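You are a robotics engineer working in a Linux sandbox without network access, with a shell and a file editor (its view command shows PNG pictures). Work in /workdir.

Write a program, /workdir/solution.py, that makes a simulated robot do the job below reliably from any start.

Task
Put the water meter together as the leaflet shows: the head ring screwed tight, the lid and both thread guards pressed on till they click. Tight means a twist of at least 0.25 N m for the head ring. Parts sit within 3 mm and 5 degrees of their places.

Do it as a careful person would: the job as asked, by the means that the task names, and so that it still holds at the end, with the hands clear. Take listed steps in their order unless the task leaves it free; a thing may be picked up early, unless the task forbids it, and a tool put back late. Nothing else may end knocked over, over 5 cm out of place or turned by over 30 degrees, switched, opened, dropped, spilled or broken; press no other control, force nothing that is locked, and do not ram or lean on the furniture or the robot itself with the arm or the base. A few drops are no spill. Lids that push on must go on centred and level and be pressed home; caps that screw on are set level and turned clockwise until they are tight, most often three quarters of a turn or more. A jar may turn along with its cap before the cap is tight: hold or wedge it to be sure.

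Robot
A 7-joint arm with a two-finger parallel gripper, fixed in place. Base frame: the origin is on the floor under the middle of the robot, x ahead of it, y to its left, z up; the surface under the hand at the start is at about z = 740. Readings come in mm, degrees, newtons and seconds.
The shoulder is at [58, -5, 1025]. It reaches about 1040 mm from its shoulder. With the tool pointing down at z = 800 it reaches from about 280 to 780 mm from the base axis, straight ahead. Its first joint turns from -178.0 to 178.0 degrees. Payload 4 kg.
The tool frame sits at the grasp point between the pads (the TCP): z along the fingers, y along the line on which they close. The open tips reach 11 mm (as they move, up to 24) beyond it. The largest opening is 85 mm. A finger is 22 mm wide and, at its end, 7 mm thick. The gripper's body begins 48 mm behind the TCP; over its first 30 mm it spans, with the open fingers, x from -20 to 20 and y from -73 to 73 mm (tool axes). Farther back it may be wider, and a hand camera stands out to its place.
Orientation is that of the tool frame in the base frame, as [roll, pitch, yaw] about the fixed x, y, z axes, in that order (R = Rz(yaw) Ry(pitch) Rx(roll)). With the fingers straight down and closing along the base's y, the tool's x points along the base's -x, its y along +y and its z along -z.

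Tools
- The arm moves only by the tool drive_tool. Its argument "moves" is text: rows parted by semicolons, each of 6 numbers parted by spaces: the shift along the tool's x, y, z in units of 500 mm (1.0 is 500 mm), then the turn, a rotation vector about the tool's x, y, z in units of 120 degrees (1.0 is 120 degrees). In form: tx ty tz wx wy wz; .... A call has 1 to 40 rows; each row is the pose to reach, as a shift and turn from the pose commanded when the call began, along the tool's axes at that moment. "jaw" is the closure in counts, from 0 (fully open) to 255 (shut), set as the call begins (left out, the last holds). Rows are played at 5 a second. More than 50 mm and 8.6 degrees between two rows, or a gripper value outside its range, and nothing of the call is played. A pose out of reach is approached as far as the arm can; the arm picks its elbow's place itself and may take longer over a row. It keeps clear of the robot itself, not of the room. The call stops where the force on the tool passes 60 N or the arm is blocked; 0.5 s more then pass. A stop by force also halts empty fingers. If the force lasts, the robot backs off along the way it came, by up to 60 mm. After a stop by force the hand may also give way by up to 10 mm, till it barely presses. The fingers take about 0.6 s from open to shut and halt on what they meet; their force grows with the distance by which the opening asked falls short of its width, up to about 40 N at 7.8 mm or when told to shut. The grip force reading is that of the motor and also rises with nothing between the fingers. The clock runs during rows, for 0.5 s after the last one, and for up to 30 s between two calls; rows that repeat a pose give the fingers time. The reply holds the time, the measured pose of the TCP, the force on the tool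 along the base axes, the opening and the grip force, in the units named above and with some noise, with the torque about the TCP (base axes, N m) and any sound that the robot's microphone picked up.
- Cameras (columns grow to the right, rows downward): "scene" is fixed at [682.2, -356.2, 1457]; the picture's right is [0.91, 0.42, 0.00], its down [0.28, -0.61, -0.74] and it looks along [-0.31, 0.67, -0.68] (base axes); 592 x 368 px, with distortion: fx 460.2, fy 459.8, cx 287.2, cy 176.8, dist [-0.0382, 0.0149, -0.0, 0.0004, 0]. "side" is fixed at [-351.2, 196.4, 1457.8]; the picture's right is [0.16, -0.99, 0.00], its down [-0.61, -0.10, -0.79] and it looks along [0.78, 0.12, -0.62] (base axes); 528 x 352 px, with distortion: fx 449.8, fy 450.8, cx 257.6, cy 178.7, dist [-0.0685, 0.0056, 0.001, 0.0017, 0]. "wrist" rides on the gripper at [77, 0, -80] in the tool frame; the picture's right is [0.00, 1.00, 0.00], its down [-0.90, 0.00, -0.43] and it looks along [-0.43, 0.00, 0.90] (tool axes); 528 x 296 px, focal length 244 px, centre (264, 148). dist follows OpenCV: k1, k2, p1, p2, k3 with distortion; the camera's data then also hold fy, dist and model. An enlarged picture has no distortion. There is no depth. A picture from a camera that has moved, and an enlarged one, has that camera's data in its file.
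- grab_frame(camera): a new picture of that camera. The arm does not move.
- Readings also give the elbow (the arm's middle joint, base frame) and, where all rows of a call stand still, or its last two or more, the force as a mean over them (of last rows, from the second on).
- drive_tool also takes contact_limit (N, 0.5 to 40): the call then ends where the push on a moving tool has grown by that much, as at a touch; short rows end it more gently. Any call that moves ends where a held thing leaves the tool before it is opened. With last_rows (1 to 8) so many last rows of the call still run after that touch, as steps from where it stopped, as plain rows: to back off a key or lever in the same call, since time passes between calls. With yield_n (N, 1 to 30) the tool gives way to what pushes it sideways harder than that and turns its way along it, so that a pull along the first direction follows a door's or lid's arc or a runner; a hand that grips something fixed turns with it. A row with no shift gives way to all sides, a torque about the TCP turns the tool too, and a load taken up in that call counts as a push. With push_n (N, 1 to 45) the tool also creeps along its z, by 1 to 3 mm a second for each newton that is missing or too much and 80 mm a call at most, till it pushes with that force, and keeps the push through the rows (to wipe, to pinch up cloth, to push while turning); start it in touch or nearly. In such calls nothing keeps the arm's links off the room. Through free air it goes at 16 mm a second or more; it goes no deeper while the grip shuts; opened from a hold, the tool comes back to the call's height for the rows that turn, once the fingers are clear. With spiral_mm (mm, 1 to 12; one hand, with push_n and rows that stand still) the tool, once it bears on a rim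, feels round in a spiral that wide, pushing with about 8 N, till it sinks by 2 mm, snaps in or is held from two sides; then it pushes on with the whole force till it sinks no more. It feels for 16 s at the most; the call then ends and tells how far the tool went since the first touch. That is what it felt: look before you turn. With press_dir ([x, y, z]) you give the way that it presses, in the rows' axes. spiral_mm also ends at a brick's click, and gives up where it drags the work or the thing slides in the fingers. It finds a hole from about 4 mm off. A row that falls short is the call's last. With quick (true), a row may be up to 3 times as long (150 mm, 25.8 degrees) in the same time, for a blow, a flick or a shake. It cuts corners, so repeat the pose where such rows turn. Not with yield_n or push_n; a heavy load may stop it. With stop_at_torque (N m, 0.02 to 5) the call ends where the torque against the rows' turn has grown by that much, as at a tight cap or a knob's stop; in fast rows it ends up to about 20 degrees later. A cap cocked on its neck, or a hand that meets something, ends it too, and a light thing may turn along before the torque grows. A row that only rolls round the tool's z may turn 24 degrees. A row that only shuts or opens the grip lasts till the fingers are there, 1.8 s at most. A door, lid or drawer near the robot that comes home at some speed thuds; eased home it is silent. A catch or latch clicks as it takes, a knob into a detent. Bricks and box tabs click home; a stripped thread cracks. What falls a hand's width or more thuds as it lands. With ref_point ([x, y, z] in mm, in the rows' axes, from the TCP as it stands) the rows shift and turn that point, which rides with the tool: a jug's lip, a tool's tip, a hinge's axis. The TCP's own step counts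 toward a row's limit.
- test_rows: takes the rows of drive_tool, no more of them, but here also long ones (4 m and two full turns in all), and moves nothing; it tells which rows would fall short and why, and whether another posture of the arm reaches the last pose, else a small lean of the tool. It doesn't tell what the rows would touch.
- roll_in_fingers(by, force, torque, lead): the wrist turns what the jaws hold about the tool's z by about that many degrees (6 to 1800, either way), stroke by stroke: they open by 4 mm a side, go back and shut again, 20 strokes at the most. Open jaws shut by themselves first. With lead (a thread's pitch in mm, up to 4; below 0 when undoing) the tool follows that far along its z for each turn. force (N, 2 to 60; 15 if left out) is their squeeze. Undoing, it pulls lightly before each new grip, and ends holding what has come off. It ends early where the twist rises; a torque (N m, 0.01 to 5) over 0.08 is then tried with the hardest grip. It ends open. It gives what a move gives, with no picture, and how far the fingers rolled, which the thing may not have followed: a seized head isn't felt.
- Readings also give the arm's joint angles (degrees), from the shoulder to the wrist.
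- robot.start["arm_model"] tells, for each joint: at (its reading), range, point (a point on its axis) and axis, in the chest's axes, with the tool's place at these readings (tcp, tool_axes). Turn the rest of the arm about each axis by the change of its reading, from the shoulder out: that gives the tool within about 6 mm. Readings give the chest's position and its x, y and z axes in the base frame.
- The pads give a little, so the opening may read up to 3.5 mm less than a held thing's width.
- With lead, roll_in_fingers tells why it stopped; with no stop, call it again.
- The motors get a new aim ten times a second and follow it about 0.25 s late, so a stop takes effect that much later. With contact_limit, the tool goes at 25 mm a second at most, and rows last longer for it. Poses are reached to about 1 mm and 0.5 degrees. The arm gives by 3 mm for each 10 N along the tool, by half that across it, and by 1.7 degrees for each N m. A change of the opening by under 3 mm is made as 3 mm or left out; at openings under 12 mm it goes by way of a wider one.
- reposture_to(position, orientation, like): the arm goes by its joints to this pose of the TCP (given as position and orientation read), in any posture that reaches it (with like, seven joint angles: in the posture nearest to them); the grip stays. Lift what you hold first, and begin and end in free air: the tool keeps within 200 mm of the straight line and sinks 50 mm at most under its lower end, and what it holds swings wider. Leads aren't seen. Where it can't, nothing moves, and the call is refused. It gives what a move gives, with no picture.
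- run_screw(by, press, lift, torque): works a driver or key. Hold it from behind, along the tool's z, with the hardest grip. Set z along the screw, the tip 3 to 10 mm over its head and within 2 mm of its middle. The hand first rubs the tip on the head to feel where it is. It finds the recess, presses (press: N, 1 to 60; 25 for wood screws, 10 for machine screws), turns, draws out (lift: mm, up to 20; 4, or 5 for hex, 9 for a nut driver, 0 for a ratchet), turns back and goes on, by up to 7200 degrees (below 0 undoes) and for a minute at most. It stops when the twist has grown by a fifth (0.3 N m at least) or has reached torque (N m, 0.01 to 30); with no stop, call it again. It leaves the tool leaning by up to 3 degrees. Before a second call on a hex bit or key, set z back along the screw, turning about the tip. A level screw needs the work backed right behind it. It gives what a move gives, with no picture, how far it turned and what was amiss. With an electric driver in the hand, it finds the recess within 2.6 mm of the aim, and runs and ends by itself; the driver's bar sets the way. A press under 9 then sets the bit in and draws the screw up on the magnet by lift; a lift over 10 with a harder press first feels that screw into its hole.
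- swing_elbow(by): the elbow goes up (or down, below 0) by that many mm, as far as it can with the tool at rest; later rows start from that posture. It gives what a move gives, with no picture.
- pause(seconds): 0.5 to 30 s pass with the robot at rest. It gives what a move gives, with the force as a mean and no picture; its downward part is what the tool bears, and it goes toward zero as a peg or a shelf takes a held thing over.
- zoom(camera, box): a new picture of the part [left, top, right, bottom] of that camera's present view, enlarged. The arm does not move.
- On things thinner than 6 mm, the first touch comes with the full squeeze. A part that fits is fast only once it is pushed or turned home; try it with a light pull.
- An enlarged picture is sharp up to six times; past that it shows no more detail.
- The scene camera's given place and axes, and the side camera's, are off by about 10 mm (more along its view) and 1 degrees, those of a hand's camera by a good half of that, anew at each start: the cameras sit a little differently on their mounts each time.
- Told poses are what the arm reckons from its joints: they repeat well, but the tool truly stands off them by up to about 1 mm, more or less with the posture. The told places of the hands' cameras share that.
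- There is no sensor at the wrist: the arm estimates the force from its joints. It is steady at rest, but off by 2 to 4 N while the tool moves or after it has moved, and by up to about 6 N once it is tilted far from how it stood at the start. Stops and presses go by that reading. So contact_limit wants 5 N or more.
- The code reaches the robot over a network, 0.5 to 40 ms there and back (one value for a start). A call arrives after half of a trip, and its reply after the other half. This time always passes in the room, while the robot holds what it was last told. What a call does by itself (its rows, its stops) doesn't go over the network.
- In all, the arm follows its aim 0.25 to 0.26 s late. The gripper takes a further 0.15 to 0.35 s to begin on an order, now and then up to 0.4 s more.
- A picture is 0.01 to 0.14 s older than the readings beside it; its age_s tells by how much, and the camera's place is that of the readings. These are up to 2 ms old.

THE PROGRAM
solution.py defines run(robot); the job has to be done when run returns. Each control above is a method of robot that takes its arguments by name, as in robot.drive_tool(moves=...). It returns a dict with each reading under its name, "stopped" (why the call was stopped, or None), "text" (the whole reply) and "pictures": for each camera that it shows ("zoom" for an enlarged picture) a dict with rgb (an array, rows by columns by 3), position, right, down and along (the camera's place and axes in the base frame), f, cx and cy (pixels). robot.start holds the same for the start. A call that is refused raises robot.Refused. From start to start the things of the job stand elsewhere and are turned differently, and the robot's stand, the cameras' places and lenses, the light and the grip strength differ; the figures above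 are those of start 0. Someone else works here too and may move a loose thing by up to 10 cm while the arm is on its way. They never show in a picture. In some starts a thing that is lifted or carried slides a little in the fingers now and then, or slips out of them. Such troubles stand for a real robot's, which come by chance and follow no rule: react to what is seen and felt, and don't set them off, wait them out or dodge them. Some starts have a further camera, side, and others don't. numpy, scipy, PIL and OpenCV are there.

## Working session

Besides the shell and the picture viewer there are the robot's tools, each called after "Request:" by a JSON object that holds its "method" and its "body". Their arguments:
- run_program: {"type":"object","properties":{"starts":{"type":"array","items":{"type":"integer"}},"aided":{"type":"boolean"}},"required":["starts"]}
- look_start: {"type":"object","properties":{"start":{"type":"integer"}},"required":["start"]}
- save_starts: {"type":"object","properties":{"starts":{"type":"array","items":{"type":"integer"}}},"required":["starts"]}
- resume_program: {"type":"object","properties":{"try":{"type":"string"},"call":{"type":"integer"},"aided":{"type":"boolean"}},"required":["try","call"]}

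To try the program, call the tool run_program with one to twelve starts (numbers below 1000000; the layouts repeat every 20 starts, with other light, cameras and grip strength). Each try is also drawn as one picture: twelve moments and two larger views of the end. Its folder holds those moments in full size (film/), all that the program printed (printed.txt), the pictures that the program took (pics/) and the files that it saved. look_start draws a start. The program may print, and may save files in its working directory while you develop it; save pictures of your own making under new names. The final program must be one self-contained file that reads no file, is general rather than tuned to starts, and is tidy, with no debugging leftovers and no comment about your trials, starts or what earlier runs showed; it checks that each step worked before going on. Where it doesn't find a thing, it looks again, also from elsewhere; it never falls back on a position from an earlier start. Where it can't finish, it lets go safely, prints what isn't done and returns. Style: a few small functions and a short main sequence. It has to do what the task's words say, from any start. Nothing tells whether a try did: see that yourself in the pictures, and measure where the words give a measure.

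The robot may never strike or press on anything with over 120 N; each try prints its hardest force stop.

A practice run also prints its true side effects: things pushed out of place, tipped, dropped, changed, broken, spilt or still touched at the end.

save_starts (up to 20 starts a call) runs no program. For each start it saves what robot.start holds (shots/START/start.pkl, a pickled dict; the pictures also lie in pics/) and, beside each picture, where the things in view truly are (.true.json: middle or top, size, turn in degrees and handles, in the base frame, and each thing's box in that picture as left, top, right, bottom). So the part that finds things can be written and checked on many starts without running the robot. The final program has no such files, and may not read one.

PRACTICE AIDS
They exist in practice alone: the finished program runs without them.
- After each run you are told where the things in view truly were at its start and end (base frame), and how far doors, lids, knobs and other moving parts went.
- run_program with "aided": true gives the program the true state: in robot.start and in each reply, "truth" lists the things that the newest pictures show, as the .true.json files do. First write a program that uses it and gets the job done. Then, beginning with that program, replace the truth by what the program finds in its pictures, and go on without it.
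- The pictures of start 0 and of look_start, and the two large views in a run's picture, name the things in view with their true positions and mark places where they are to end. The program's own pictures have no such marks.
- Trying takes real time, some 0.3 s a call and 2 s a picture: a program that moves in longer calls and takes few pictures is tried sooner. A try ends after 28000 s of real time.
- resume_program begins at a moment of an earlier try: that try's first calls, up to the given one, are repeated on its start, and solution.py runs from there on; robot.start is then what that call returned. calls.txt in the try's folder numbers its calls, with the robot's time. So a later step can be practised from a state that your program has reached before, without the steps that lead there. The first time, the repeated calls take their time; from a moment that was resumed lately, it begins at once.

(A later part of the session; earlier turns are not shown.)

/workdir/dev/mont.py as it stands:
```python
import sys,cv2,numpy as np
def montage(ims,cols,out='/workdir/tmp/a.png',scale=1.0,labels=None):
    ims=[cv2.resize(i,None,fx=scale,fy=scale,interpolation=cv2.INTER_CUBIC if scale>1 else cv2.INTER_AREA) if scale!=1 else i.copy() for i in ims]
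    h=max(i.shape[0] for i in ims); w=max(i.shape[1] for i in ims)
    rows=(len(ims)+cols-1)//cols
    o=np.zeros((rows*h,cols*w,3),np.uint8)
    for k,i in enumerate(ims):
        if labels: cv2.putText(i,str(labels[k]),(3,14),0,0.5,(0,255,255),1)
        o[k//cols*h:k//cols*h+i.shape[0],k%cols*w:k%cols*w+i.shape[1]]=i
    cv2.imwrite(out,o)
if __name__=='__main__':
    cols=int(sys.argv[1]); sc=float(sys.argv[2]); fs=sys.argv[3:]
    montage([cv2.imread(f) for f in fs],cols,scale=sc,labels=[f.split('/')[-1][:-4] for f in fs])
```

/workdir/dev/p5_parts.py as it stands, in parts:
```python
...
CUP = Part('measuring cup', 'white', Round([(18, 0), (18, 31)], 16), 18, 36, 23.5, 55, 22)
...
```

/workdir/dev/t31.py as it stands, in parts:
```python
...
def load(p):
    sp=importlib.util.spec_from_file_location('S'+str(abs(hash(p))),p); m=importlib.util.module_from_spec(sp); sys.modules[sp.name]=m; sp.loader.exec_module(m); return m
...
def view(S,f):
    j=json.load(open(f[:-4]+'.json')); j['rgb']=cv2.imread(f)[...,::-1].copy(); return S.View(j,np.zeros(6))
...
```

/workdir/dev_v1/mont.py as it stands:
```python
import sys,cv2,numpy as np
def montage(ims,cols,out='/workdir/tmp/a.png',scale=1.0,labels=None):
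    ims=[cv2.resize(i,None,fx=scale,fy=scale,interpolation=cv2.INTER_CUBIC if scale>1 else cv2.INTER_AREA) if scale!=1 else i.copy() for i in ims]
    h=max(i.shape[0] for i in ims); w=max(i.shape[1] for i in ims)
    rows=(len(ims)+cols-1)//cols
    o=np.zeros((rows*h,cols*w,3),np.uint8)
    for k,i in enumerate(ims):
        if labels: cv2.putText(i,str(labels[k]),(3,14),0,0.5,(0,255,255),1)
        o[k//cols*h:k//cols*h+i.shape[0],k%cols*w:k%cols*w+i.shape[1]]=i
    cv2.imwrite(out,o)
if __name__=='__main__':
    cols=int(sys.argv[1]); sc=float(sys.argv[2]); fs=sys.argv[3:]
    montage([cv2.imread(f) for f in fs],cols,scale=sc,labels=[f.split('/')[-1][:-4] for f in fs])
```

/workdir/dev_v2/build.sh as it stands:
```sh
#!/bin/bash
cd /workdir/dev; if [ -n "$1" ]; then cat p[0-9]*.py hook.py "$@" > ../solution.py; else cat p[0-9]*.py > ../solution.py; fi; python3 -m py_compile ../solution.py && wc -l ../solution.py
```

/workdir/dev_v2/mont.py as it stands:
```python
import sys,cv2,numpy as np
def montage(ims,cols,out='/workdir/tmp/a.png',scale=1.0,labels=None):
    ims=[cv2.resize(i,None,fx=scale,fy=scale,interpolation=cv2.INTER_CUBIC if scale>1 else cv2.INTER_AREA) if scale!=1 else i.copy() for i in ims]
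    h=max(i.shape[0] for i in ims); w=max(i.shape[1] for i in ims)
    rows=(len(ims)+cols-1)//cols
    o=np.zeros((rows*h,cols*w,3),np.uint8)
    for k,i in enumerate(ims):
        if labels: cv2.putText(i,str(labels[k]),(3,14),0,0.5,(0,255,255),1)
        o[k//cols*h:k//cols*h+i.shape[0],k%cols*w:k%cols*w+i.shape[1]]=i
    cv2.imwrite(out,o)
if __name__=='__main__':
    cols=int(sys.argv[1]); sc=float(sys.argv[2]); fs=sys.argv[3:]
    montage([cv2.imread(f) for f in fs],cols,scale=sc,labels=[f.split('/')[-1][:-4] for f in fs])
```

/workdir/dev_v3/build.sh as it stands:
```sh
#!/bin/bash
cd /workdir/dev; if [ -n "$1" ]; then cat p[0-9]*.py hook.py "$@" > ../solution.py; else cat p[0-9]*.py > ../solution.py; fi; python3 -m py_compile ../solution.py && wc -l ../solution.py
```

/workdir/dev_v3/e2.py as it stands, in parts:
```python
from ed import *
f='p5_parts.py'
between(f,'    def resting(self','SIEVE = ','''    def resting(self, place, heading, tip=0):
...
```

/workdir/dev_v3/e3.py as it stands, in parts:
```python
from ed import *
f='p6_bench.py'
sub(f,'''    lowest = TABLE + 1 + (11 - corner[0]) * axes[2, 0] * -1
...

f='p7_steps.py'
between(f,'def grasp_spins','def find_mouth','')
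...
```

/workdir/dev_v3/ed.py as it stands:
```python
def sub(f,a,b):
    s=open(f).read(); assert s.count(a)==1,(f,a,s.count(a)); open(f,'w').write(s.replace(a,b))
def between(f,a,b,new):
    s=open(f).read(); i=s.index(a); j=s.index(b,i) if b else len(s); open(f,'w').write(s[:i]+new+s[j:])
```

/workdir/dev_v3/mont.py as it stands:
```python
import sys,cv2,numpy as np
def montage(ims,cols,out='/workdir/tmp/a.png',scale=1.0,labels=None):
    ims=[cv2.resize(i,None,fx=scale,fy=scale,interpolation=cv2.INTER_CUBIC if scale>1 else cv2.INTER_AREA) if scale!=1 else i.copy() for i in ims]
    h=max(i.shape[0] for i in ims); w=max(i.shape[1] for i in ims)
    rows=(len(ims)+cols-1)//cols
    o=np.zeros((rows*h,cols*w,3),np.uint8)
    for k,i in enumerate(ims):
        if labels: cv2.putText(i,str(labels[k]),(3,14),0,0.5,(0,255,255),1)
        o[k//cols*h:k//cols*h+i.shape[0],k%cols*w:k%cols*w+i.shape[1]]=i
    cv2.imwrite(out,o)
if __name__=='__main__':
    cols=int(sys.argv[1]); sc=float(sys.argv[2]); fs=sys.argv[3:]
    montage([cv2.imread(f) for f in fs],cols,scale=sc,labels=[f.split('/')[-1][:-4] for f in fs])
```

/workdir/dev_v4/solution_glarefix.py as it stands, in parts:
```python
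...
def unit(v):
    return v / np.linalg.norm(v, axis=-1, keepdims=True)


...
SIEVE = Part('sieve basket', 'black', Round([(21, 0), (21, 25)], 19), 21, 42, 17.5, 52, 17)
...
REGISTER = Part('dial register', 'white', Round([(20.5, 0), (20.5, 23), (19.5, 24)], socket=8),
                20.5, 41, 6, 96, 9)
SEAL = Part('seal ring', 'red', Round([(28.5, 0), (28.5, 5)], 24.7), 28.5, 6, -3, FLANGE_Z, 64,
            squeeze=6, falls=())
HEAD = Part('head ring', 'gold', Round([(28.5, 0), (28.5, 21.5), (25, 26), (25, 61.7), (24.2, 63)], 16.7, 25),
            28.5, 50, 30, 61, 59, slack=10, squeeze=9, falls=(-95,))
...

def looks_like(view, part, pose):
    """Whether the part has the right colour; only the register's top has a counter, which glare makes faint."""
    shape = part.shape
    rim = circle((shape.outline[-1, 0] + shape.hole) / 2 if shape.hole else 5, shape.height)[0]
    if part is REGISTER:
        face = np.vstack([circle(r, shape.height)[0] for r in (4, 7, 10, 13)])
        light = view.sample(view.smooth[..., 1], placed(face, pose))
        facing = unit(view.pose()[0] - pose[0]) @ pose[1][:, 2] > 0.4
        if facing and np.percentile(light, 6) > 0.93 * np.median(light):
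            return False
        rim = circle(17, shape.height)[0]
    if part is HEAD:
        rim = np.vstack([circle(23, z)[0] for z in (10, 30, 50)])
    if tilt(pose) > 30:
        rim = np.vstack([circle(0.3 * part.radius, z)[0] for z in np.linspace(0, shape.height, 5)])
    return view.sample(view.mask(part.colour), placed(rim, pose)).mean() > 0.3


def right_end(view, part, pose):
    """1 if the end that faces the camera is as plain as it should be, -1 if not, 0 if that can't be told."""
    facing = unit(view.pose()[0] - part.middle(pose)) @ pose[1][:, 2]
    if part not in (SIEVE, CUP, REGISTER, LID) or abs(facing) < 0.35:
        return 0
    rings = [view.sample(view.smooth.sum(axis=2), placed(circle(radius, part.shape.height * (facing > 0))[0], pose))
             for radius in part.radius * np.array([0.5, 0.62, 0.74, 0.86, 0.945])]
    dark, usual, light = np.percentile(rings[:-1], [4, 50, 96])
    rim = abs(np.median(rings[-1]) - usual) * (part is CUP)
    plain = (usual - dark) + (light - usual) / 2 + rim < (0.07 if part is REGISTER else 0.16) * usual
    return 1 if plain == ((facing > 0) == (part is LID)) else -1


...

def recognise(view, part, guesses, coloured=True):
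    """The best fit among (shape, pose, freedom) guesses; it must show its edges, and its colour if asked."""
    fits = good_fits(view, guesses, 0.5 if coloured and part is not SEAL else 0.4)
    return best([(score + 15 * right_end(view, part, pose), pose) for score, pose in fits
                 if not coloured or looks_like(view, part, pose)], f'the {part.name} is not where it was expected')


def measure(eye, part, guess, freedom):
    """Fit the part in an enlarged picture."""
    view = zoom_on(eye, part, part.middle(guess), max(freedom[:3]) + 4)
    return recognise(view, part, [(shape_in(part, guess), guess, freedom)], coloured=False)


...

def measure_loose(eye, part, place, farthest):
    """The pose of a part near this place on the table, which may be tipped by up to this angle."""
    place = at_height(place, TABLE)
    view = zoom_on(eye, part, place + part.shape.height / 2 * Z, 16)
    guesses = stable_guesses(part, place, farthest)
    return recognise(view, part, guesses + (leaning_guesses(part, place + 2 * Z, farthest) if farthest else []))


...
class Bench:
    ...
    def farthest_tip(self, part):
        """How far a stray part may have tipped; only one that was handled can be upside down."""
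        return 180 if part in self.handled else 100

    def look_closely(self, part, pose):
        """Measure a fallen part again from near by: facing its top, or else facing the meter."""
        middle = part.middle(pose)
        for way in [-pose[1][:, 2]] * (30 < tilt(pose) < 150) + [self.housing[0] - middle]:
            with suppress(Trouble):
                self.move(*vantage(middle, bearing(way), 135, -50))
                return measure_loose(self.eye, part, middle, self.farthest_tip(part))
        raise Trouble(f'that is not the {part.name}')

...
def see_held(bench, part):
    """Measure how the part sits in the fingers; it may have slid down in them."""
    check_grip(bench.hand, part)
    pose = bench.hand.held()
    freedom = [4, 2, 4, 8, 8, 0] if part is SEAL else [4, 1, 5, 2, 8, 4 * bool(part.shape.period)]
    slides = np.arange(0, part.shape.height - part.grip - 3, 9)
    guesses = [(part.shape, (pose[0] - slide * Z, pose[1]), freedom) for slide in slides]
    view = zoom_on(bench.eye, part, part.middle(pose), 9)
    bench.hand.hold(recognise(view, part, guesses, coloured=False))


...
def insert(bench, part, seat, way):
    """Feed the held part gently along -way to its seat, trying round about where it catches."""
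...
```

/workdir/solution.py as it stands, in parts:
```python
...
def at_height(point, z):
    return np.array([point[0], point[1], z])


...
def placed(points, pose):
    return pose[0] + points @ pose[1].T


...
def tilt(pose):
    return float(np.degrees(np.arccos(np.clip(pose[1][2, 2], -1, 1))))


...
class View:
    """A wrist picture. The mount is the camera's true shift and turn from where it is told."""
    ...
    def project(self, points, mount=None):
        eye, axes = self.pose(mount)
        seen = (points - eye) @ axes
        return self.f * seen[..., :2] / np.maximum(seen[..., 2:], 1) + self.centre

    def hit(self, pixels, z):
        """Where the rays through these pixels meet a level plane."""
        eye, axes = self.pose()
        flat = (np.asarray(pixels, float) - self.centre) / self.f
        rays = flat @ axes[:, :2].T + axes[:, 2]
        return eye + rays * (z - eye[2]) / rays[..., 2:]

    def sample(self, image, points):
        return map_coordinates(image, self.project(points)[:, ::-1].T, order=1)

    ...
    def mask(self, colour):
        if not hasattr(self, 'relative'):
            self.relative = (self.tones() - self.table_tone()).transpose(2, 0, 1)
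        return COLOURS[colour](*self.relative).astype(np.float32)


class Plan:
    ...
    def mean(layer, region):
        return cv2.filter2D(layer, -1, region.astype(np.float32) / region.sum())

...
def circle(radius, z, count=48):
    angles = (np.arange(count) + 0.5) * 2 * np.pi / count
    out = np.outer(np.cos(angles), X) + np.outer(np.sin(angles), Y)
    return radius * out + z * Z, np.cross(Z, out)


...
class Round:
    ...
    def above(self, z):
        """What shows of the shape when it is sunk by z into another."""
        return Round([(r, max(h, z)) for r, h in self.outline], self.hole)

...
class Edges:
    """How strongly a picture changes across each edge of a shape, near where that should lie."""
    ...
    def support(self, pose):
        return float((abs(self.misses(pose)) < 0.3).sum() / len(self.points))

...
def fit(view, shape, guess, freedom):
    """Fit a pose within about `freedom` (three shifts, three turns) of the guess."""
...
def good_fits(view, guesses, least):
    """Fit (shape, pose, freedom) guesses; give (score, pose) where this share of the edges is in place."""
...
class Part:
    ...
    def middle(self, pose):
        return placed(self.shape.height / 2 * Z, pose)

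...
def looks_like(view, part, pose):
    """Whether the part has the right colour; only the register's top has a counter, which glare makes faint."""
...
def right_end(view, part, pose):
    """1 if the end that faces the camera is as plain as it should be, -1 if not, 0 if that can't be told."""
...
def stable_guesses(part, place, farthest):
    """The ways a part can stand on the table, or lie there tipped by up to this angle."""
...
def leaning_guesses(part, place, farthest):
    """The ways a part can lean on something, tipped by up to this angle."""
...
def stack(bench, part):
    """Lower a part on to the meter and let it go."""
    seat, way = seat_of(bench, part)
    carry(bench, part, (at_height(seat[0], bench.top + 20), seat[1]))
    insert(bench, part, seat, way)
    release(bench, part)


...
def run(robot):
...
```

View /tmp/m.png

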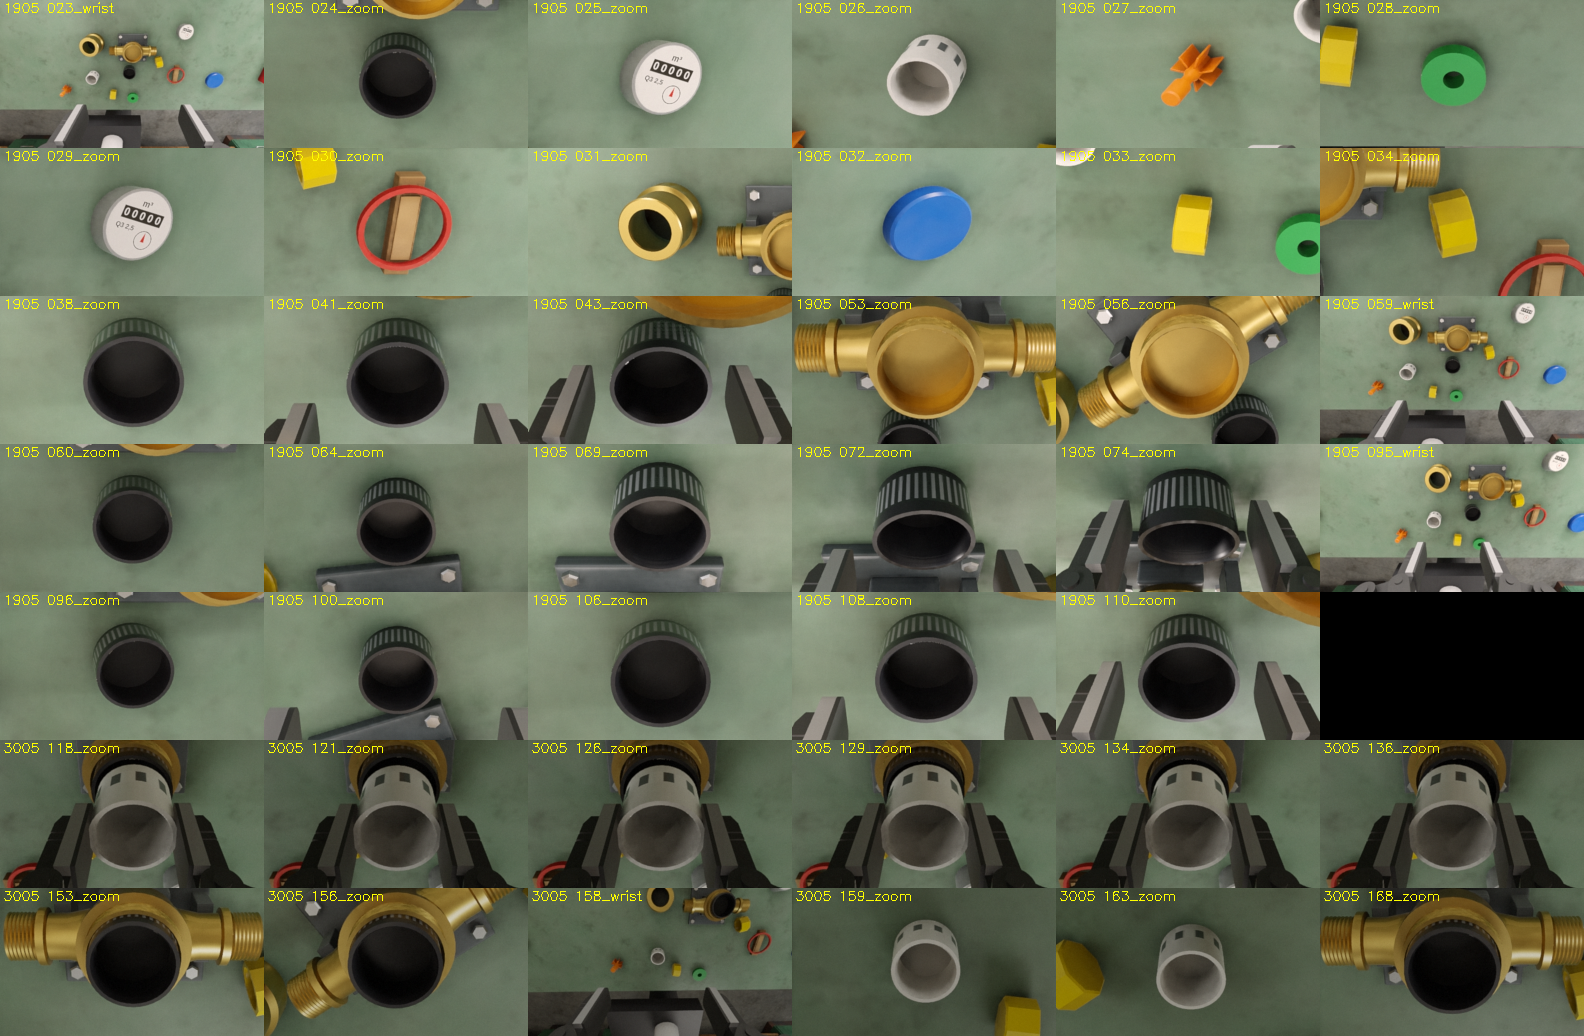

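```bash
cd /workdir/dev; cat > t34.py <<'E'
import sys,numpy as np
from t31 import load,view
S=load('/workdir/solution.py')
for n in ('060','064','096','100'):
    v=view(S,f'/workdir/runs/044_start1905/pics/{n}_zoom.png'); P=S.SIEVE
    h,w=v.rgb.shape[:2]; place=S.at_height(v.hit([w/2,h/2],752),740)
    fits=sorted(S.good_fits(v,S.stable_guesses(P,place,180)+S.leaning_guesses(P,place+2*S.Z,180),0.5),key=lambda f:-f[0])
    print('##',n); seen=set()
    for s,p in fits:
        k=round(S.tilt(p)/45),S.looks_like(v,P,p)
        if k not in seen: seen.add(k); print(round(s,1),'tilt',round(S.tilt(p)),P.middle(p),'looks',k[1],'end',S.right_end(v,P,p))
E
python3 t34.py
cat > t35.py <<'E'
import sys,glob,pickle,cv2,numpy as np,os
from t31 import load
S=load('/workdir/solution.py'); names={p.name:p for p in S.PARTS}; jobs=[]
for f in sorted(glob.glob('/workdir/runs/0[34]*/data.pkl')):
    d=pickle.load(open(f,'rb')); run=f.split('/')[-2]; started=False; ngrip={}
    for k,label,pose in d.get('fits',[]):
        no=label.endswith(' NO'); name,fn=(label[:-3] if no else label).rsplit(' ',1)
        if name not in names or no: continue
        if fn=='grip': started=True; ngrip[name]=ngrip.get(name,0)+1
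        p=d['pics'][k]
        T=[t for t in (p['truth'] or []) if t['name'] in name and np.linalg.norm(np.array(t['centre'])-names[name].middle(pose))<12]
        if not T or names[name] is S.SEAL: continue
        kind='again' if fn=='measure_loose' and started else 'grip1' if fn=='grip' and ngrip[name]==1 and int(run[:3]) in (37,38) else None
        if kind: jobs.append(dict(run=run,k=k,name=name,kind=kind,pic=dict(p,truth=None),mount=d['mount'],pose=pose,true=T[0]['tilt']))
print(len(jobs),sum(j['kind']=='again' for j in jobs),flush=True)
w=int(sys.argv[1]); out=[]
for j in jobs[w::2]:
    p=j.pop('pic'); p['rgb']=cv2.imdecode(p['rgb'],1) if p['rgb'].ndim<3 else p['rgb']; v=S.View(p,j['mount']); P=names[j['name']]
    place=S.at_height(P.middle(j['pose']),740)+np.array([2,-2,0])
    fits=S.good_fits(v,S.stable_guesses(P,place,180)+S.leaning_guesses(P,place+2*S.Z,180),0.5)
    j['fits']=[(s,S.right_end(v,P,q),bool(S.looks_like(v,P,q)),S.tilt(q),P.middle(q)) for s,q in fits]; out.append(j)
    pickle.dump(out,open(f'/workdir/tmp/or{w}.pkl','wb'))
E
export OMP_NUM_THREADS=1 OPENBLAS_NUM_THREADS=1; (python3 t35.py 0 & python3 t35.py 1; wait); echo done
```

```text
## 060
54.0 tilt 0 [418.06 -80.87 752.64] looks True end 1
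31.5 tilt 172 [418.86 -80.98 755.47] looks True end -1
11.0 tilt 153 [421.88 -80.92 763.73] looks True end -1
4.0 tilt 32 [422.42 -80.52 767.  ] looks True end 1
## 064
63.0 tilt 1 [426.44 -78.55 754.65] looks False end 1
37.0 tilt 179 [426.45 -78.56 754.7 ] looks True end -1
7.0 tilt 50 [434.65 -79.51 764.9 ] looks True end 0
2.5 tilt 98 [425.26 -75.46 762.42] looks True end 0
1.0 tilt 139 [425.36 -78.43 761.88] looks True end -1
## 096
54.0 tilt 0 [418.84 -62.99 752.61] looks True end 1
30.5 tilt 180 [418.82 -62.99 752.55] looks True end -1
4.0 tilt 146 [422.43 -60.65 765.45] looks True end -1
## 100
55.5 tilt 1 [427.47 -61.06 754.29] looks False end 1
30.0 tilt 179 [427.53 -61.04 754.27] looks True end -1
11.0 tilt 139 [424.1  -59.08 763.63] looks True end -1
6.5 tilt 96 [423.92 -58.27 761.99] looks True end -1
4.0 tilt 63 [422.64 -58.26 765.57] looks True end 1
457 313
457 313
Still running in the background as job /tmp/bash_jobs.1000/b0856cca928a (pid 9849).
```

```bash
cd /workdir; cat > dev/t36.py <<'E'
import pickle,numpy as np,collections
J=sum([pickle.load(open(f'/workdir/tmp/or{w}.pkl','rb')) for w in (0,1)],[])
print(len(J))
def old(F): return [f for f in F if f[2]]
def near(r):
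    return lambda F:[f for f in F if any(g[2] and np.linalg.norm(f[4]-g[4])<r for g in F)]
def wrong(j,rule):
    F=rule(j['fits'])
    if not F: return 'none'
    t=max(F,key=lambda f:f[0]+15*f[1])[3]; T=j['true']
    if 'guard' in j['name']:
        return None
    return None if abs(t-T)<25 else f'{T}->{t:.0f}'
for label,rule in (('old',old),('near4',near(4)),('near8',near(8))):
    W=[(j['run'],j['k'],j['name'][:6],j['kind'],wrong(j,rule)) for j in J if wrong(j,rule)]
    print(label,len(W),sum(w[-1]=='none' for w in W)); print('   ',[w for w in W if w[-1]!='none'])
print('guards changed')
for j in J:
    if 'guard' in j['name'] and old(j['fits']):
        a,b=[max(r(j['fits']),key=lambda f:f[0]+15*f[1]) for r in (old,near(8))]
        if abs(a[3]-b[3])>20: print(j['run'],j['k'],j['kind'],j['true'],round(a[3]),round(a[0]),round(b[3]),round(b[0]))
E
sleep 540; python3 dev/t36.py; cat /tmp/bash_jobs.1000/b0856cca928a/rc
```

```text
441
old 11 3
    [('032_start24', 34, 'sieve ', 'again', '0->179'), ('041_start25', 40, 'sieve ', 'again', '18->162'), ('041_start25', 43, 'sieve ', 'again', '18->74'), ('041_start25', 48, 'sieve ', 'again', '18->162'), ('041_start25', 51, 'sieve ', 'again', '18->97'), ('041_start25', 35, 'sieve ', 'again', '18->90'), ('041_start25', 56, 'sieve ', 'again', '18->162'), ('041_start32', 38, 'sieve ', 'again', '0->180')]
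near4 6 3
    [('041_start25', 43, 'sieve ', 'again', '18->74'), ('041_start25', 51, 'sieve ', 'again', '18->97'), ('041_start32', 38, 'sieve ', 'again', '0->180')]
near8 6 3
    [('041_start25', 43, 'sieve ', 'again', '18->74'), ('041_start25', 51, 'sieve ', 'again', '18->97'), ('041_start32', 38, 'sieve ', 'again', '0->180')]
guards changedcat: /tmp/bash_jobs.1000/b0856cca928a/rc: No such file or directory
```

```bash
cd /workdir; sleep 60; python3 dev/t36.py | head -3 | cut -c1-60; python3 - <<'E'
import pickle,numpy as np,cv2,sys
sys.path.insert(0,'/workdir/dev')
from mont import montage
J=sum([pickle.load(open(f'/workdir/tmp/or{w}.pkl','rb')) for w in (0,1)],[])
ims=[];L=[]
for run,k in (('041_start32',38),('041_start25',43),('041_start25',51),('032_start24',34)):
    j=[j for j in J if j['run']==run and j['k']==k][0]
    print(run,k,[(round(f[0]),f[1],f[2],round(f[3])) for f in sorted(j['fits'],key=lambda f:-f[0])[:9]])
    p=pickle.load(open(f'/workdir/runs/{run}/data.pkl','rb'))['pics'][k]
    ims.append(cv2.imdecode(p['rgb'],1)[...,::-1].copy()); L.append(f'{run} {k}')
montage(ims,4,'/tmp/m.png',0.6,L)
E
```

```text
457
old 14 3
    [('032_start24', 34, 'sieve ', 'again', '0->179'), ('041
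041_start32 38 [(16, -1, True, 180)]
041_start25 43 [(2, 0, True, 74), (2, 0, True, 96)]
041_start25 51 [(8, 0, True, 97), (3, -1, True, 164), (2, 0, True, 84)]
032_start24 34 [(55, 1, False, 1), (43, 1, False, 0), (30, -1, True, 179), (19, -1, True, 180), (8, -1, True, 146), (8, 0, True, 68), (6, -1, True, 161), (4, -1, True, 162), (4, 1, False, 20)]
```

View /tmp/m.png

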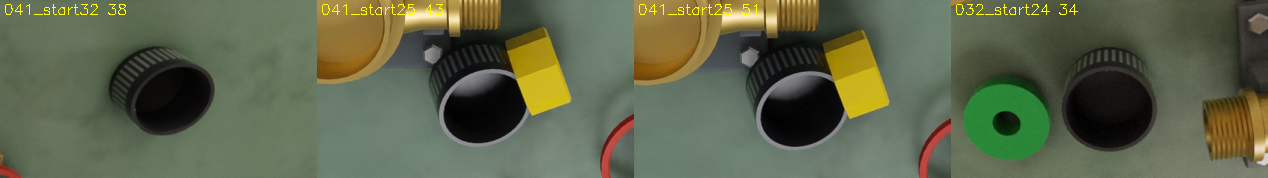

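```bash
cd /workdir; cat >> dev/t36.py <<'E'
print('no colour')
W=[(j['run'],j['k'],j['name'][:6],j['kind'],wrong(j,list)) for j in J if wrong(j,list)]; print(len(W),W)
print('no colour, upright truth, prior'); r=lambda F:[f for f in F if f[3]<115]
W=[(j['run'],j['k'],j['name'][:6],j['kind'],wrong(j,r)) for j in J if j['true']<5 and wrong(j,r)]; print(len(W),W)
for j in J:
    if 'guard' in j['name'] and old(j['fits']):
        a,b=[max(r(j['fits']),key=lambda f:f[0]+15*f[1]) for r in (old,list)]
        if abs(a[3]-b[3])>20: print('guard',j['run'],j['k'],j['kind'],j['true'],round(a[3]),round(a[0]),round(b[3]),round(b[0]))
E
python3 dev/t36.py | cut -c1-700
cat > dev/t37.py <<'E'
import sys,glob,pickle,cv2,numpy as np
from t31 import load
S=load('/workdir/solution.py'); P=S.SIEVE; R=[]; H=[]
body=np.vstack([S.circle(0.3*P.radius,z)[0] for z in np.linspace(0,25,5)]); rim=S.circle(20,25)[0]
for f in sorted(glob.glob('/workdir/runs/0[234]*/data.pkl')):
    if int(f.split('/')[-2][:3])<28: continue
    d=pickle.load(open(f,'rb'))
    for k,label,pose in d.get('fits',[]):
        no=label.endswith(' NO'); name,fn=(label[:-3] if no else label).rsplit(' ',1)
        sieve=name==P.name and fn in('measure_loose','is_seated','find_caught')
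        other=fn=='measure_loose' and not no and name in('head ring','measuring cup','dial register') and S.tilt(pose)<5
        if not(sieve or other): continue
        p=dict(d['pics'][k]); p['rgb']=cv2.imdecode(p['rgb'],1) if p['rgb'].ndim<3 else p['rgb']; v=S.View(p,d['mount']); m=v.mask('black')
        if other:
            h={'head ring':63,'measuring cup':31,'dial register':24}[name]
            place=S.at_height(v.hit(v.project(pose[0]+h*S.Z),765),740)
            try: pose,e=S.fit(v,*S.stable_guesses(P,place,0)[0])
            except S.Trouble: continue
            H.append((name,e.support(pose),v.sample(m,S.placed(body,pose)).mean())); continue
        try: sup=S.Edges(v,P.shape.above(P.entry) if fn=='is_seated' else P.shape,pose,0.4).support(pose)
        except S.Trouble: continue
        T=[t for t in (p['truth'] or []) if t['name']==name and np.linalg.norm(np.array(t['centre'])-P.middle(pose))<12]
        R.append((f.split('/')[-2],k,fn,no,bool(T),sup,v.sample(m,S.placed(rim,pose)).mean(),v.sample(m,S.placed(body,pose)).mean(),S.tilt(pose)))
np.set_printoptions(precision=2,suppress=True)
for fn in ('measure_loose','is_seated','find_caught'):
    a=np.array([r[5:8] for r in R if r[2]==fn and not r[3] and r[8]<30])
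    if len(a): print(fn,'accepted',len(a),'rim',np.percentile(a[:,1],[0,5,50]),'body',np.percentile(a[:,2],[0,5,50]))
    print('  rejected with edges>=.45:',[(r[0],r[1],r[4],*np.round(r[5:],2).tolist()) for r in R if r[2]==fn and r[3] and r[5]>=0.45])
    print('  rejected, body share',np.round([r[7] for r in R if r[2]==fn and r[3]],2)[:30] if fn=='is_seated' else '')
for n in ('head ring','measuring cup','dial register'):
    a=np.array([h[1:] for h in H if h[0]==n]); print(n,'as sieve',len(a),'support',np.percentile(a[:,0],[50,95,100]),'body',np.percentile(a[:,1],[50,95,100]),'both',((a[:,0]>=.5)&(a[:,1]>.3)).sum())
E
cd dev; python3 t37.py
```

```text
457
old 14 3
    [('032_start24', 34, 'sieve ', 'again', '0->179'), ('041_start25', 40, 'sieve ', 'again', '18->162'), ('041_start25', 43, 'sieve ', 'again', '18->74'), ('041_start25', 48, 'sieve ', 'again', '18->162'), ('041_start25', 51, 'sieve ', 'again', '18->97'), ('041_start32', 39, 'sieve ', 'again', '0->172'), ('041_start32', 45, 'sieve ', 'again', '0->172'), ('041_start32', 51, 'sieve ', 'again', '0->180'), ('041_start25', 35, 'sieve ', 'again', '18->90'), ('041_start25', 56, 'sieve ', 'again', '18->162'), ('041_start32', 38, 'sieve ', 'again', '0->180')]
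near4 6 3
    [('041_start25', 43, 'sieve ', 'again', '18->74'), ('041_start25', 51, 'sieve ', 'again', '18->97'), ('041_start32', 38, 'sieve ', 'again', '0->180')]
near8 6 3
    [('041_start25', 43, 'sieve ', 'again', '18->74'), ('041_start25', 51, 'sieve ', 'again', '18->97'), ('041_start32', 38, 'sieve ', 'again', '0->180')]
guards changed
no colour
6 [('037_start42', 133, 'second', 'again', 'none'), ('041_start25', 34, 'sieve ', 'again', 'none'), ('041_start25', 43, 'sieve ', 'again', '18->74'), ('041_start25', 51, 'sieve ', 'again', '18->97'), ('037_start42', 156, 'second', 'again', 'none'), ('041_start32', 38, 'sieve ', 'again', '0->180')]
no colour, upright truth, prior
1 [('041_start32', 38, 'sieve ', 'again', 'none')]
measure_loose accepted 79 rim [0.31 0.34 0.96] body [0.72 0.91 1.  ]
  rejected with edges>=.45: [('028_start14', 10, True, 0.83, 0.0, 0.93, 0.0), ('031_start16', 10, True, 0.91, 0.0, 0.82, 0.0), ('031_start16', 22, True, 0.61, 0.26, 0.95, 0.0), ('032_start23', 29, True, 0.91, 0.0, 0.66, 0.0), ('032_start23', 34, True, 0.8, 0.0, 0.95, 0.0), ('032_start23', 37, True, 0.61, 0.07, 0.91, 0.0), ('032_start23', 61, False, 0.46, 0.0, 0.0, 103.66), ('032_start23', 65, False, 0.47, 0.0, 0.0, 69.59), ('033_start25', 48, False, 0.47, 0.7, 0.97, 90.04), ('033_start25', 52, False, 0.47, 0.71, 0.96, 90.23), ('037_start34', 10, True, 0.78, 0.0, 0.93, 0.0), ('037_start36', 10, True, 0.95, 0.0, 0.11, 0.0), ('037_start36', 27, True, 0.61, 0.0, 0.94, 0.0), ('037_start41', 10, True, 0.76, 0.0, 0.95, 0.0), ('038_start43', 23, True, 0.91, 0.0, 1.0, 0.0), ('038_start43', 26, True, 0.79, 0.0, 0.95, 0.0), ('038_start49', 10, True, 0.79, 0.0, 1.0, 0.0), ('038_start49', 31, True, 0.89, 0.0, 1.0, 0.0), ('041_start25', 27, True, 0.49, 0.68, 0.87, 33.83), ('041_start25', 31, False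, 0.47, 0.31, 0.27, 49.75)]
  rejected, body share 
is_seated accepted 41 rim [0.54 0.64 1.  ] body [0.72 1.   1.  ]
  rejected with edges>=.45: [('032_start23', 50, False, 0.58, 0.0, 0.0, 1.47), ('032_start23', 54, False, 0.62, 0.0, 0.0, 2.15), ('032_start23', 58, False, 0.62, 0.0, 0.0, 2.02), ('032_start23', 62, False, 0.64, 0.0, 0.0, 1.74), ('032_start23', 69, False, 0.59, 0.0, 0.0, 2.29), ('032_start23', 75, False, 0.62, 0.0, 0.0, 2.19), ('032_start24', 31, False, 0.62, 0.0, 0.0, 2.07), ('032_start37', 27, False, 0.62, 0.0, 0.0, 2.14), ('032_start38', 25, False, 0.46, 0.36, 0.18, 1.53), ('033_start25', 24, False, 0.53, 0.0, 0.0, 1.14), ('033_start25', 30, False, 0.59, 0.0, 0.0, 1.17), ('033_start25', 46, False, 0.49, 0.0, 0.0, 0.97), ('033_start25', 64, False, 0.55, 0.0, 0.0, 1.3), ('033_start28', 23, False, 0.57, 0.0, 0.0, 2.32), ('033_start32', 33, False, 0.57, 0.0, 0.0, 2.02), ('041_start25', 24, False, 0.57, 0.0, 0.0, 1.44), ('041_start25', 38, False, 0.59, 0.0, 0.0, 1.69), ('041_start25', 46, False, 0.5, 0.0, 0.0, 1.38), ('041_start25', 54, False, 0.55, 0.0, 0.0, 1.44), ('041_start28', 23, False, 0.53, 0.0, 0.0, 2.35), ('041_start32', 35, False, 0.48, 0.0, 0.0, 0.25), ('041_start32', 42, False, 0.57, 0.0, 0.0, 1.76)]
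  rejected, body share [0.   0.   0.   0.   0.   0.   0.   0.   0.18 0.   0.   0.   0.   0.   0.   0.   0.   0.   0.   0.   0.   0.   0.  ]
find_caught accepted 1 rim [1. 1. 1.] body [1. 1. 1.]
  rejected with edges>=.45: [('032_start37', 28, False, 0.68, 0.0, 0.0, 27.31), ('033_start25', 25, False, 0.59, 0.0, 0.0, 51.05), ('033_start32', 34, False, 0.6, 0.0, 0.0, 6.81), ('041_start25', 25, False, 0.67, 0.0, 0.0, 1.06), ('041_start32', 36, False, 0.76, 0.0, 0.0, 2.75)]
  rejected, body share 
head ring as sieve 68 support [0.26 0.38 0.4 ] body [0.69 1.   1.  ] both 0
measuring cup as sieve 74 support [0.29 0.34 0.39] body [0.   0.16 0.24] both 0
dial register as sieve 71 support [0.46 0.53 0.59] body [0.05 0.23 0.25] both 0
```

```bash
cd /workdir/dev && python3 - <<'E'
from ed import *
f='p5_parts.py'
between(f,'def looks_like(','def right_end(','''def looks_like(view, part, pose):
    """Whether the part has the right colour; only the register's top has a counter, which glare makes faint."""
    shape = part.shape
    points = circle((shape.outline[-1, 0] + shape.hole) / 2 if shape.hole else 5, shape.height)[0]
    if part is REGISTER:
        face = np.vstack([circle(r, shape.height)[0] for r in (4, 7, 10, 13)])
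        light = view.sample(view.smooth[..., 1], placed(face, pose))
        facing = unit(view.pose()[0] - pose[0]) @ pose[1][:, 2] > 0.4
        if facing and np.percentile(light, 6) > 0.93 * np.median(light):
            return False
        points = circle(17, shape.height)[0]
    if part is HEAD:
        points = np.vstack([circle(23, z)[0] for z in (10, 30, 50)])
    if part is SIEVE or tilt(pose) > 30:
        points = np.vstack([circle(0.3 * part.radius, z)[0] for z in np.linspace(0, shape.height, 5)])
    return view.sample(view.mask(part.colour), placed(points, pose)).mean() > 0.3


''')
sub(f,'''def recognise(view, part, guesses, coloured=True):
    """The best fit among (shape, pose, freedom) guesses; it must show its edges, and its colour if asked."""
    fits = good_fits(view, guesses, 0.5 if coloured and part is not SEAL else 0.4)
''','''def recognise(view, part, guesses, coloured=True, least=0.5):
    """The best fit among (shape, pose, freedom) guesses that shows enough edges, and its colour if asked."""
    fits = good_fits(view, guesses, 0.4 if part is SEAL else least)
''')
sub(f,"guess, freedom)], coloured=False)","guess, freedom)], coloured=False, least=0.4)")
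sub(f,"def measure_loose(eye, part, place, farthest):","def measure_loose(eye, part, place, farthest, coloured=True):")
sub(f,'''    return recognise(view, part, guesses + (leaning_guesses(part, place + 2 * Z, farthest) if farthest else []))''',
'''    if farthest:
        guesses += leaning_guesses(part, place + 2 * Z, farthest)
    return recognise(view, part, guesses, coloured)''')
f='p6_bench.py'
sub(f,'"""Measure a fallen part again from near by: facing its top, or else facing the meter."""',
      '"""Measure a stray part again from near by, by its shape alone: facing its top, or else the meter."""')
sub(f,"middle, self.farthest_tip(part))","middle, self.farthest_tip(part), coloured=False)")
f='p7_steps.py'
sub(f,"recognise(view, part, guesses, coloured=False))","recognise(view, part, guesses, coloured=False, least=0.4))")
E
./build.sh; grep -n "recognise(\|measure_loose(" ../solution.py; awk 'length>120' ../solution.py
cat > t38.py <<'E'
import sys,numpy as np
from t31 import load,view
S=load('/workdir/solution.py')
cases=[('044_start1905','064',S.SIEVE),('044_start1905','100',S.SIEVE),('043_start1905','167',S.REGISTER),('043_start1905','221',S.REGISTER),('043_start1905','194',S.REGISTER),('042_start695','277',S.LID),('042_start816','167',S.PLATE),('044_start3247','369',S.HEAD)]
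for run,n,P in cases[int(sys.argv[1])::2]:
    v=view(S,f'/workdir/runs/{run}/pics/{n}_zoom.png'); h,w=v.rgb.shape[:2]; place=v.hit([w/2,h/2],740+P.shape.height/2)
    class E: zoom=staticmethod(lambda *a:v)
    print(run,n,P.name,[round(S.tilt(S.measure_loose(E,P,place,far,col))) for far,col in ((100,False),(180,False),(180,True))],flush=True)
E
(python3 t38.py 0 & python3 t38.py 1; wait)
```

```text
1544 ../solution.py
795:def recognise(view, part, guesses, coloured=True, least=0.5):
805:    return recognise(view, part, [(shape_in(part, guess), guess, freedom)], coloured=False, least=0.4)
835:def measure_loose(eye, part, place, farthest, coloured=True):
842:    return recognise(view, part, guesses, coloured)
1091:                return measure_loose(self.eye, part, middle, self.farthest_tip(part), coloured=False)
1101:                        pose = measure_loose(self.eye, part, place, self.farthest_tip(part) if fallen else 0)
1235:    bench.hand.hold(recognise(view, part, guesses, coloured=False, least=0.4))
1318:            pose = recognise(view, part, [(shape, (pos + (short - 3) / 2 * way, axes), freedom)])
1349:        bench.places[part] = recognise(view, part, guesses)
044_start1905 064 sieve basket [1, 1, 1]
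044_start1905 100 sieve basket [1, 1, 1]
043_start1905 167 dial register [0, 0, 0]
043_start1905 221 dial register [0, 0, 0]
042_start695 277 dial lid [1, 179, 179]
043_start1905 194 dial register [90, 90, 90]
042_start816 167 bearing plate [1, 1, 1]
044_start3247 369 head ring [96, 96, 96]
```

```bash
cd /workdir/dev; cat > t39.py <<'E'
import sys,glob,pickle,cv2,numpy as np
from t31 import load,view
S=load('/workdir/solution.py'); names={p.name:p for p in (S.SIEVE,S.CUP,S.REGISTER,S.LID)}; out=[]
def rings(v,part,pose):
    facing=S.unit(v.pose()[0]-part.middle(pose))@pose[1][:,2]
    pts=np.array([S.circle(q,part.shape.height*(facing>0))[0] for q in part.radius*np.array([0.5,0.62,0.74,0.86,0.945])])
    return facing,pts,np.array([v.sample(v.smooth.sum(axis=2),S.placed(p,pose)) for p in pts])
for f in sorted(glob.glob('/workdir/runs/0[234]*/data.pkl')):
    run=f.split('/')[-2]
    if int(run[:3])<28: continue
    d=pickle.load(open(f,'rb'))
    for k,label,pose in d.get('fits',[]):
        if label.endswith(' NO'): continue
        name,fn=label.rsplit(' ',1)
        if name not in names or fn=='see_held': continue
        part=names[name]; p=dict(d['pics'][k])
        T=[t['tilt'] for t in (p['truth'] or []) if t['name'] in name and np.linalg.norm(np.array(t['centre'])-part.middle(pose))<12]
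        if not T or abs(T[0]-S.tilt(pose))>20: continue
        p['rgb']=cv2.imdecode(p['rgb'],1) if p['rgb'].ndim<3 else p['rgb']
        facing,pts,L=rings(S.View(p,d['mount']),part,pose)
        if abs(facing)>=0.35: out.append(dict(run=run,k=k,name=name,fn=fn,facing=facing,pts=pts,L=L))
for run,n,P in (('042_start695','277',S.LID),('042_start695','273',S.LID),('043_start1905','167',S.REGISTER),('043_start1905','221',S.REGISTER)):
    v=view(S,f'/workdir/runs/{run}/pics/{n}_zoom.png'); h,w=v.rgb.shape[:2]; place=S.at_height(v.hit([w/2,h/2],740+P.shape.height/2),740)
    fits=sorted(S.good_fits(v,S.stable_guesses(P,place,180)+S.leaning_guesses(P,place+2*S.Z,180),0.5),key=lambda f:-f[0])
    print(n,[(round(s),round(S.tilt(p)),S.right_end(v,P,p)) for s,p in fits[:6]])
    facing,pts,L=rings(v,P,[p for s,p in fits if S.tilt(p)<10][0]); out.append(dict(run=run,k=n,name=P.name,fn='glare',facing=facing,pts=pts,L=L))
pickle.dump(out,open('/workdir/tmp/rings.pkl','wb'))
E
python3 t39.py; cat > t40.py <<'E'
import pickle,numpy as np
np.set_printoptions(precision=3,suppress=True,linewidth=200)
D=pickle.load(open('/workdir/tmp/rings.pkl','rb'))
def c(r,order):
    L=r['L']; x,y=r['pts'][...,0],r['pts'][...,1]
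    if order:
        A=np.stack([x,y]+([x*y,x*x-y*y] if order==2 else []),-1)
        B=A[:-1].reshape(-1,A.shape[-1]); L=L-A@np.linalg.lstsq(B,L[:-1].ravel(),rcond=None)[0]
    dark,usual,light=np.percentile(L[:-1],[4,50,96]); rim=abs(np.median(L[-1])-usual)*(r['name']=='measuring cup')
    return ((usual-dark)+(light-usual)/2+rim)/usual
for n in ('dial lid','dial register','measuring cup','sieve basket'):
    for order in (0,1):
        print(n,order)
        for top in (1,0):
            for fn in ('measure_loose','grip','glare'):
                v=[c(r,order) for r in D if r['name']==n and (r['facing']>0)==top and r['fn']==fn]
                if v: print('    ','top ' if top else 'foot',fn,len(v),np.percentile(v,[0,5,50,95,100]))
E
python3 t40.py
```

```text
277 [(48, 1, -1), (21, 179, 1), (3, 16, -1)]
273 [(54, 1, 1), (14, 14, 1), (13, 14, 1), (10, 179, -1), (4, 161, -1), (4, 9, 1)]
167 [(35, 0, 1), (28, 2, 1), (22, 5, 1), (22, 4, 1), (20, 180, -1), (19, 5, 1)]
221 [(43, 0, 1), (35, 2, 1), (25, 180, -1), (12, 5, 1), (8, 180, -1), (2, 0, 1)]
dial lid 0
     top  measure_loose 76 [0.021 0.025 0.037 1.01  1.016]
     top  grip 124 [0.028 0.037 0.082 0.182 0.222]
     top  glare 2 [0.092 0.096 0.132 0.168 0.172]
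     foot measure_loose 9 [0.188 0.193 0.231 0.301 0.308]
     foot grip 3 [0.298 0.299 0.312 0.474 0.492]
dial lid 1
     top  measure_loose 76 [0.011 0.014 0.03  1.106 1.156]
     top  grip 124 [0.015 0.023 0.036 0.075 0.109]
     top  glare 2 [0.049 0.049 0.051 0.053 0.053]
     foot measure_loose 9 [0.162 0.162 0.199 0.206 0.207]
     foot grip 3 [0.245 0.25  0.296 0.357 0.364]
dial register 0
     top  measure_loose 75 [0.199 0.245 0.375 0.701 1.008]
     top  grip 144 [0.075 0.199 0.471 0.624 0.676]
     top  glare 2 [0.144 0.144 0.147 0.149 0.149]
     foot measure_loose 13 [0.007 0.008 0.012 0.02  0.021]
     foot grip 15 [0.018 0.018 0.066 0.188 0.233]
dial register 1
     top  measure_loose 75 [0.198 0.246 0.372 0.684 1.029]
     top  grip 144 [0.058 0.183 0.465 0.612 0.646]
     top  glare 2 [0.141 0.141 0.145 0.149 0.149]
     foot measure_loose 13 [0.004 0.005 0.008 0.014 0.014]
     foot grip 15 [0.006 0.007 0.028 0.077 0.102]
measuring cup 0
     top  measure_loose 78 [0.225 0.458 0.667 0.838 1.951]
     top  grip 174 [0.045 0.453 0.628 0.792 0.888]
     foot measure_loose 4 [0.066 0.07  0.134 0.179 0.18 ]
     foot grip 3 [0.085 0.086 0.095 0.097 0.098]
measuring cup 1
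     top  measure_loose 78 [0.128 0.36  0.569 0.699 1.83 ]
     top  grip 174 [0.02  0.27  0.54  0.686 0.777]
     foot measure_loose 4 [0.024 0.025 0.057 0.091 0.092]
     foot grip 3 [0.043 0.044 0.046 0.047 0.048]
sieve basket 0
     top  measure_loose 86 [0.408 0.469 0.713 1.588 2.111]
     top  grip 166 [0.331 0.4   0.611 1.317 1.691]
     foot measure_loose 2 [0.077 0.077 0.08  0.082 0.082]
     foot grip 6 [0.029 0.041 0.118 0.17  0.185]
sieve basket 1
     top  measure_loose 86 [0.265 0.31  0.594 1.15  1.479]
     top  grip 166 [0.312 0.35  0.537 0.997 1.383]
     foot measure_loose 2 [0.019 0.02  0.027 0.033 0.034]
     foot grip 6 [0.021 0.029 0.06  0.073 0.074]
```

```bash
cd /workdir/dev && python3 - <<'E'
from ed import *
f='p5_parts.py'
between(f,'    rings = [view.sample(view.smooth.sum(axis=2), placed(circle(radius, part.shape.height * (facing','    return 1 if plain','''    rings = np.array([circle(share * part.radius, part.shape.height * (facing > 0))[0]
                      for share in (0.5, 0.62, 0.74, 0.86, 0.945)])
    shades = np.array([view.sample(view.smooth.sum(axis=2), placed(ring, pose)) for ring in rings])
    glare = np.linalg.lstsq(np.vstack(rings[:-1, :, :2]), shades[:-1].ravel(), rcond=None)[0]
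    shades = shades - rings[..., :2] @ glare  # what fades evenly across the end is no feature of it
    dark, usual, light = np.percentile(shades[:-1], [4, 50, 96])
    rim = abs(np.median(shades[-1]) - usual) * (part is CUP)
    plain = (usual - dark) + (light - usual) / 2 + rim < (0.07 if part is REGISTER else 0.12) * usual
''')
E
./build.sh; grep -n -A17 "^def right_end" ../solution.py; export OMP_NUM_THREADS=1 OPENBLAS_NUM_THREADS=1; (python3 t38.py 0 & python3 t38.py 1; wait)
sed -e "s/if kind: jobs/if kind=='again' and names[name] in (S.SIEVE,S.CUP,S.REGISTER,S.LID) and (T[0]['tilt']>5 or k%3==0): jobs/" t35.py > t41.py; (timeout 520 python3 t41.py 0 & timeout 520 python3 t41.py 1; wait); python3 t36.py | cut -c1-500 | sed -n '1,3p;9,12p'
```

```text
1547 ../solution.py
774:def right_end(view, part, pose):
775-    """1 if the end that faces the camera is as plain as it should be, -1 if not, 0 if that can't be told."""
776-    facing = unit(view.pose()[0] - part.middle(pose)) @ pose[1][:, 2]
777-    if part not in (SIEVE, CUP, REGISTER, LID) or abs(facing) < 0.35:
778-        return 0
779-    rings = np.array([circle(share * part.radius, part.shape.height * (facing > 0))[0]
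780-                      for share in (0.5, 0.62, 0.74, 0.86, 0.945)])
781-    shades = np.array([view.sample(view.smooth.sum(axis=2), placed(ring, pose)) for ring in rings])
782-    glare = np.linalg.lstsq(np.vstack(rings[:-1, :, :2]), shades[:-1].ravel(), rcond=None)[0]
783-    shades = shades - rings[..., :2] @ glare  # what fades evenly across the end is no feature of it
784-    dark, usual, light = np.percentile(shades[:-1], [4, 50, 96])
785-    rim = abs(np.median(shades[-1]) - usual) * (part is CUP)
786-    plain = (usual - dark) + (light - usual) / 2 + rim < (0.07 if part is REGISTER else 0.12) * usual
787-    return 1 if plain == ((facing > 0) == (part is LID)) else -1
788-
789-
790-def shape_in(part, pose):
791-    return SHAFT if part is IMPELLER and tilt(pose) > 15 else part.shape
044_start1905 064 sieve basket [1, 1, 1]
044_start1905 100 sieve basket [1, 1, 1]
043_start1905 167 dial register [0, 0, 0]
043_start1905 221 dial register [0, 0, 0]
042_start695 277 dial lid [1, 1, 1]
043_start1905 194 dial register [90, 90, 90]
042_start816 167 bearing plate [1, 1, 1]
044_start3247 369 head ring [96, 96, 96]
79 79
79 79
79
old 3 1
    [('041_start25', 43, 'sieve ', 'again', '18->74'), ('041_start25', 51, 'sieve ', 'again', '18->97')]
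no colour
3 [('041_start25', 34, 'sieve ', 'again', 'none'), ('041_start25', 43, 'sieve ', 'again', '18->74'), ('041_start25', 51, 'sieve ', 'again', '18->97')]
no colour, upright truth, prior
0 []
```

```bash
cd /workdir; cat dev/p[0-9]*.py | cmp - solution.py && echo clean build; grep -nE "LOG|truth|pickle|open\(|imwrite" solution.py; cp solution.py dev_v4/solution_final.py; ls runs | tail -3
```

```text
clean build
044_start3852
044_start3973
044_start4094
```

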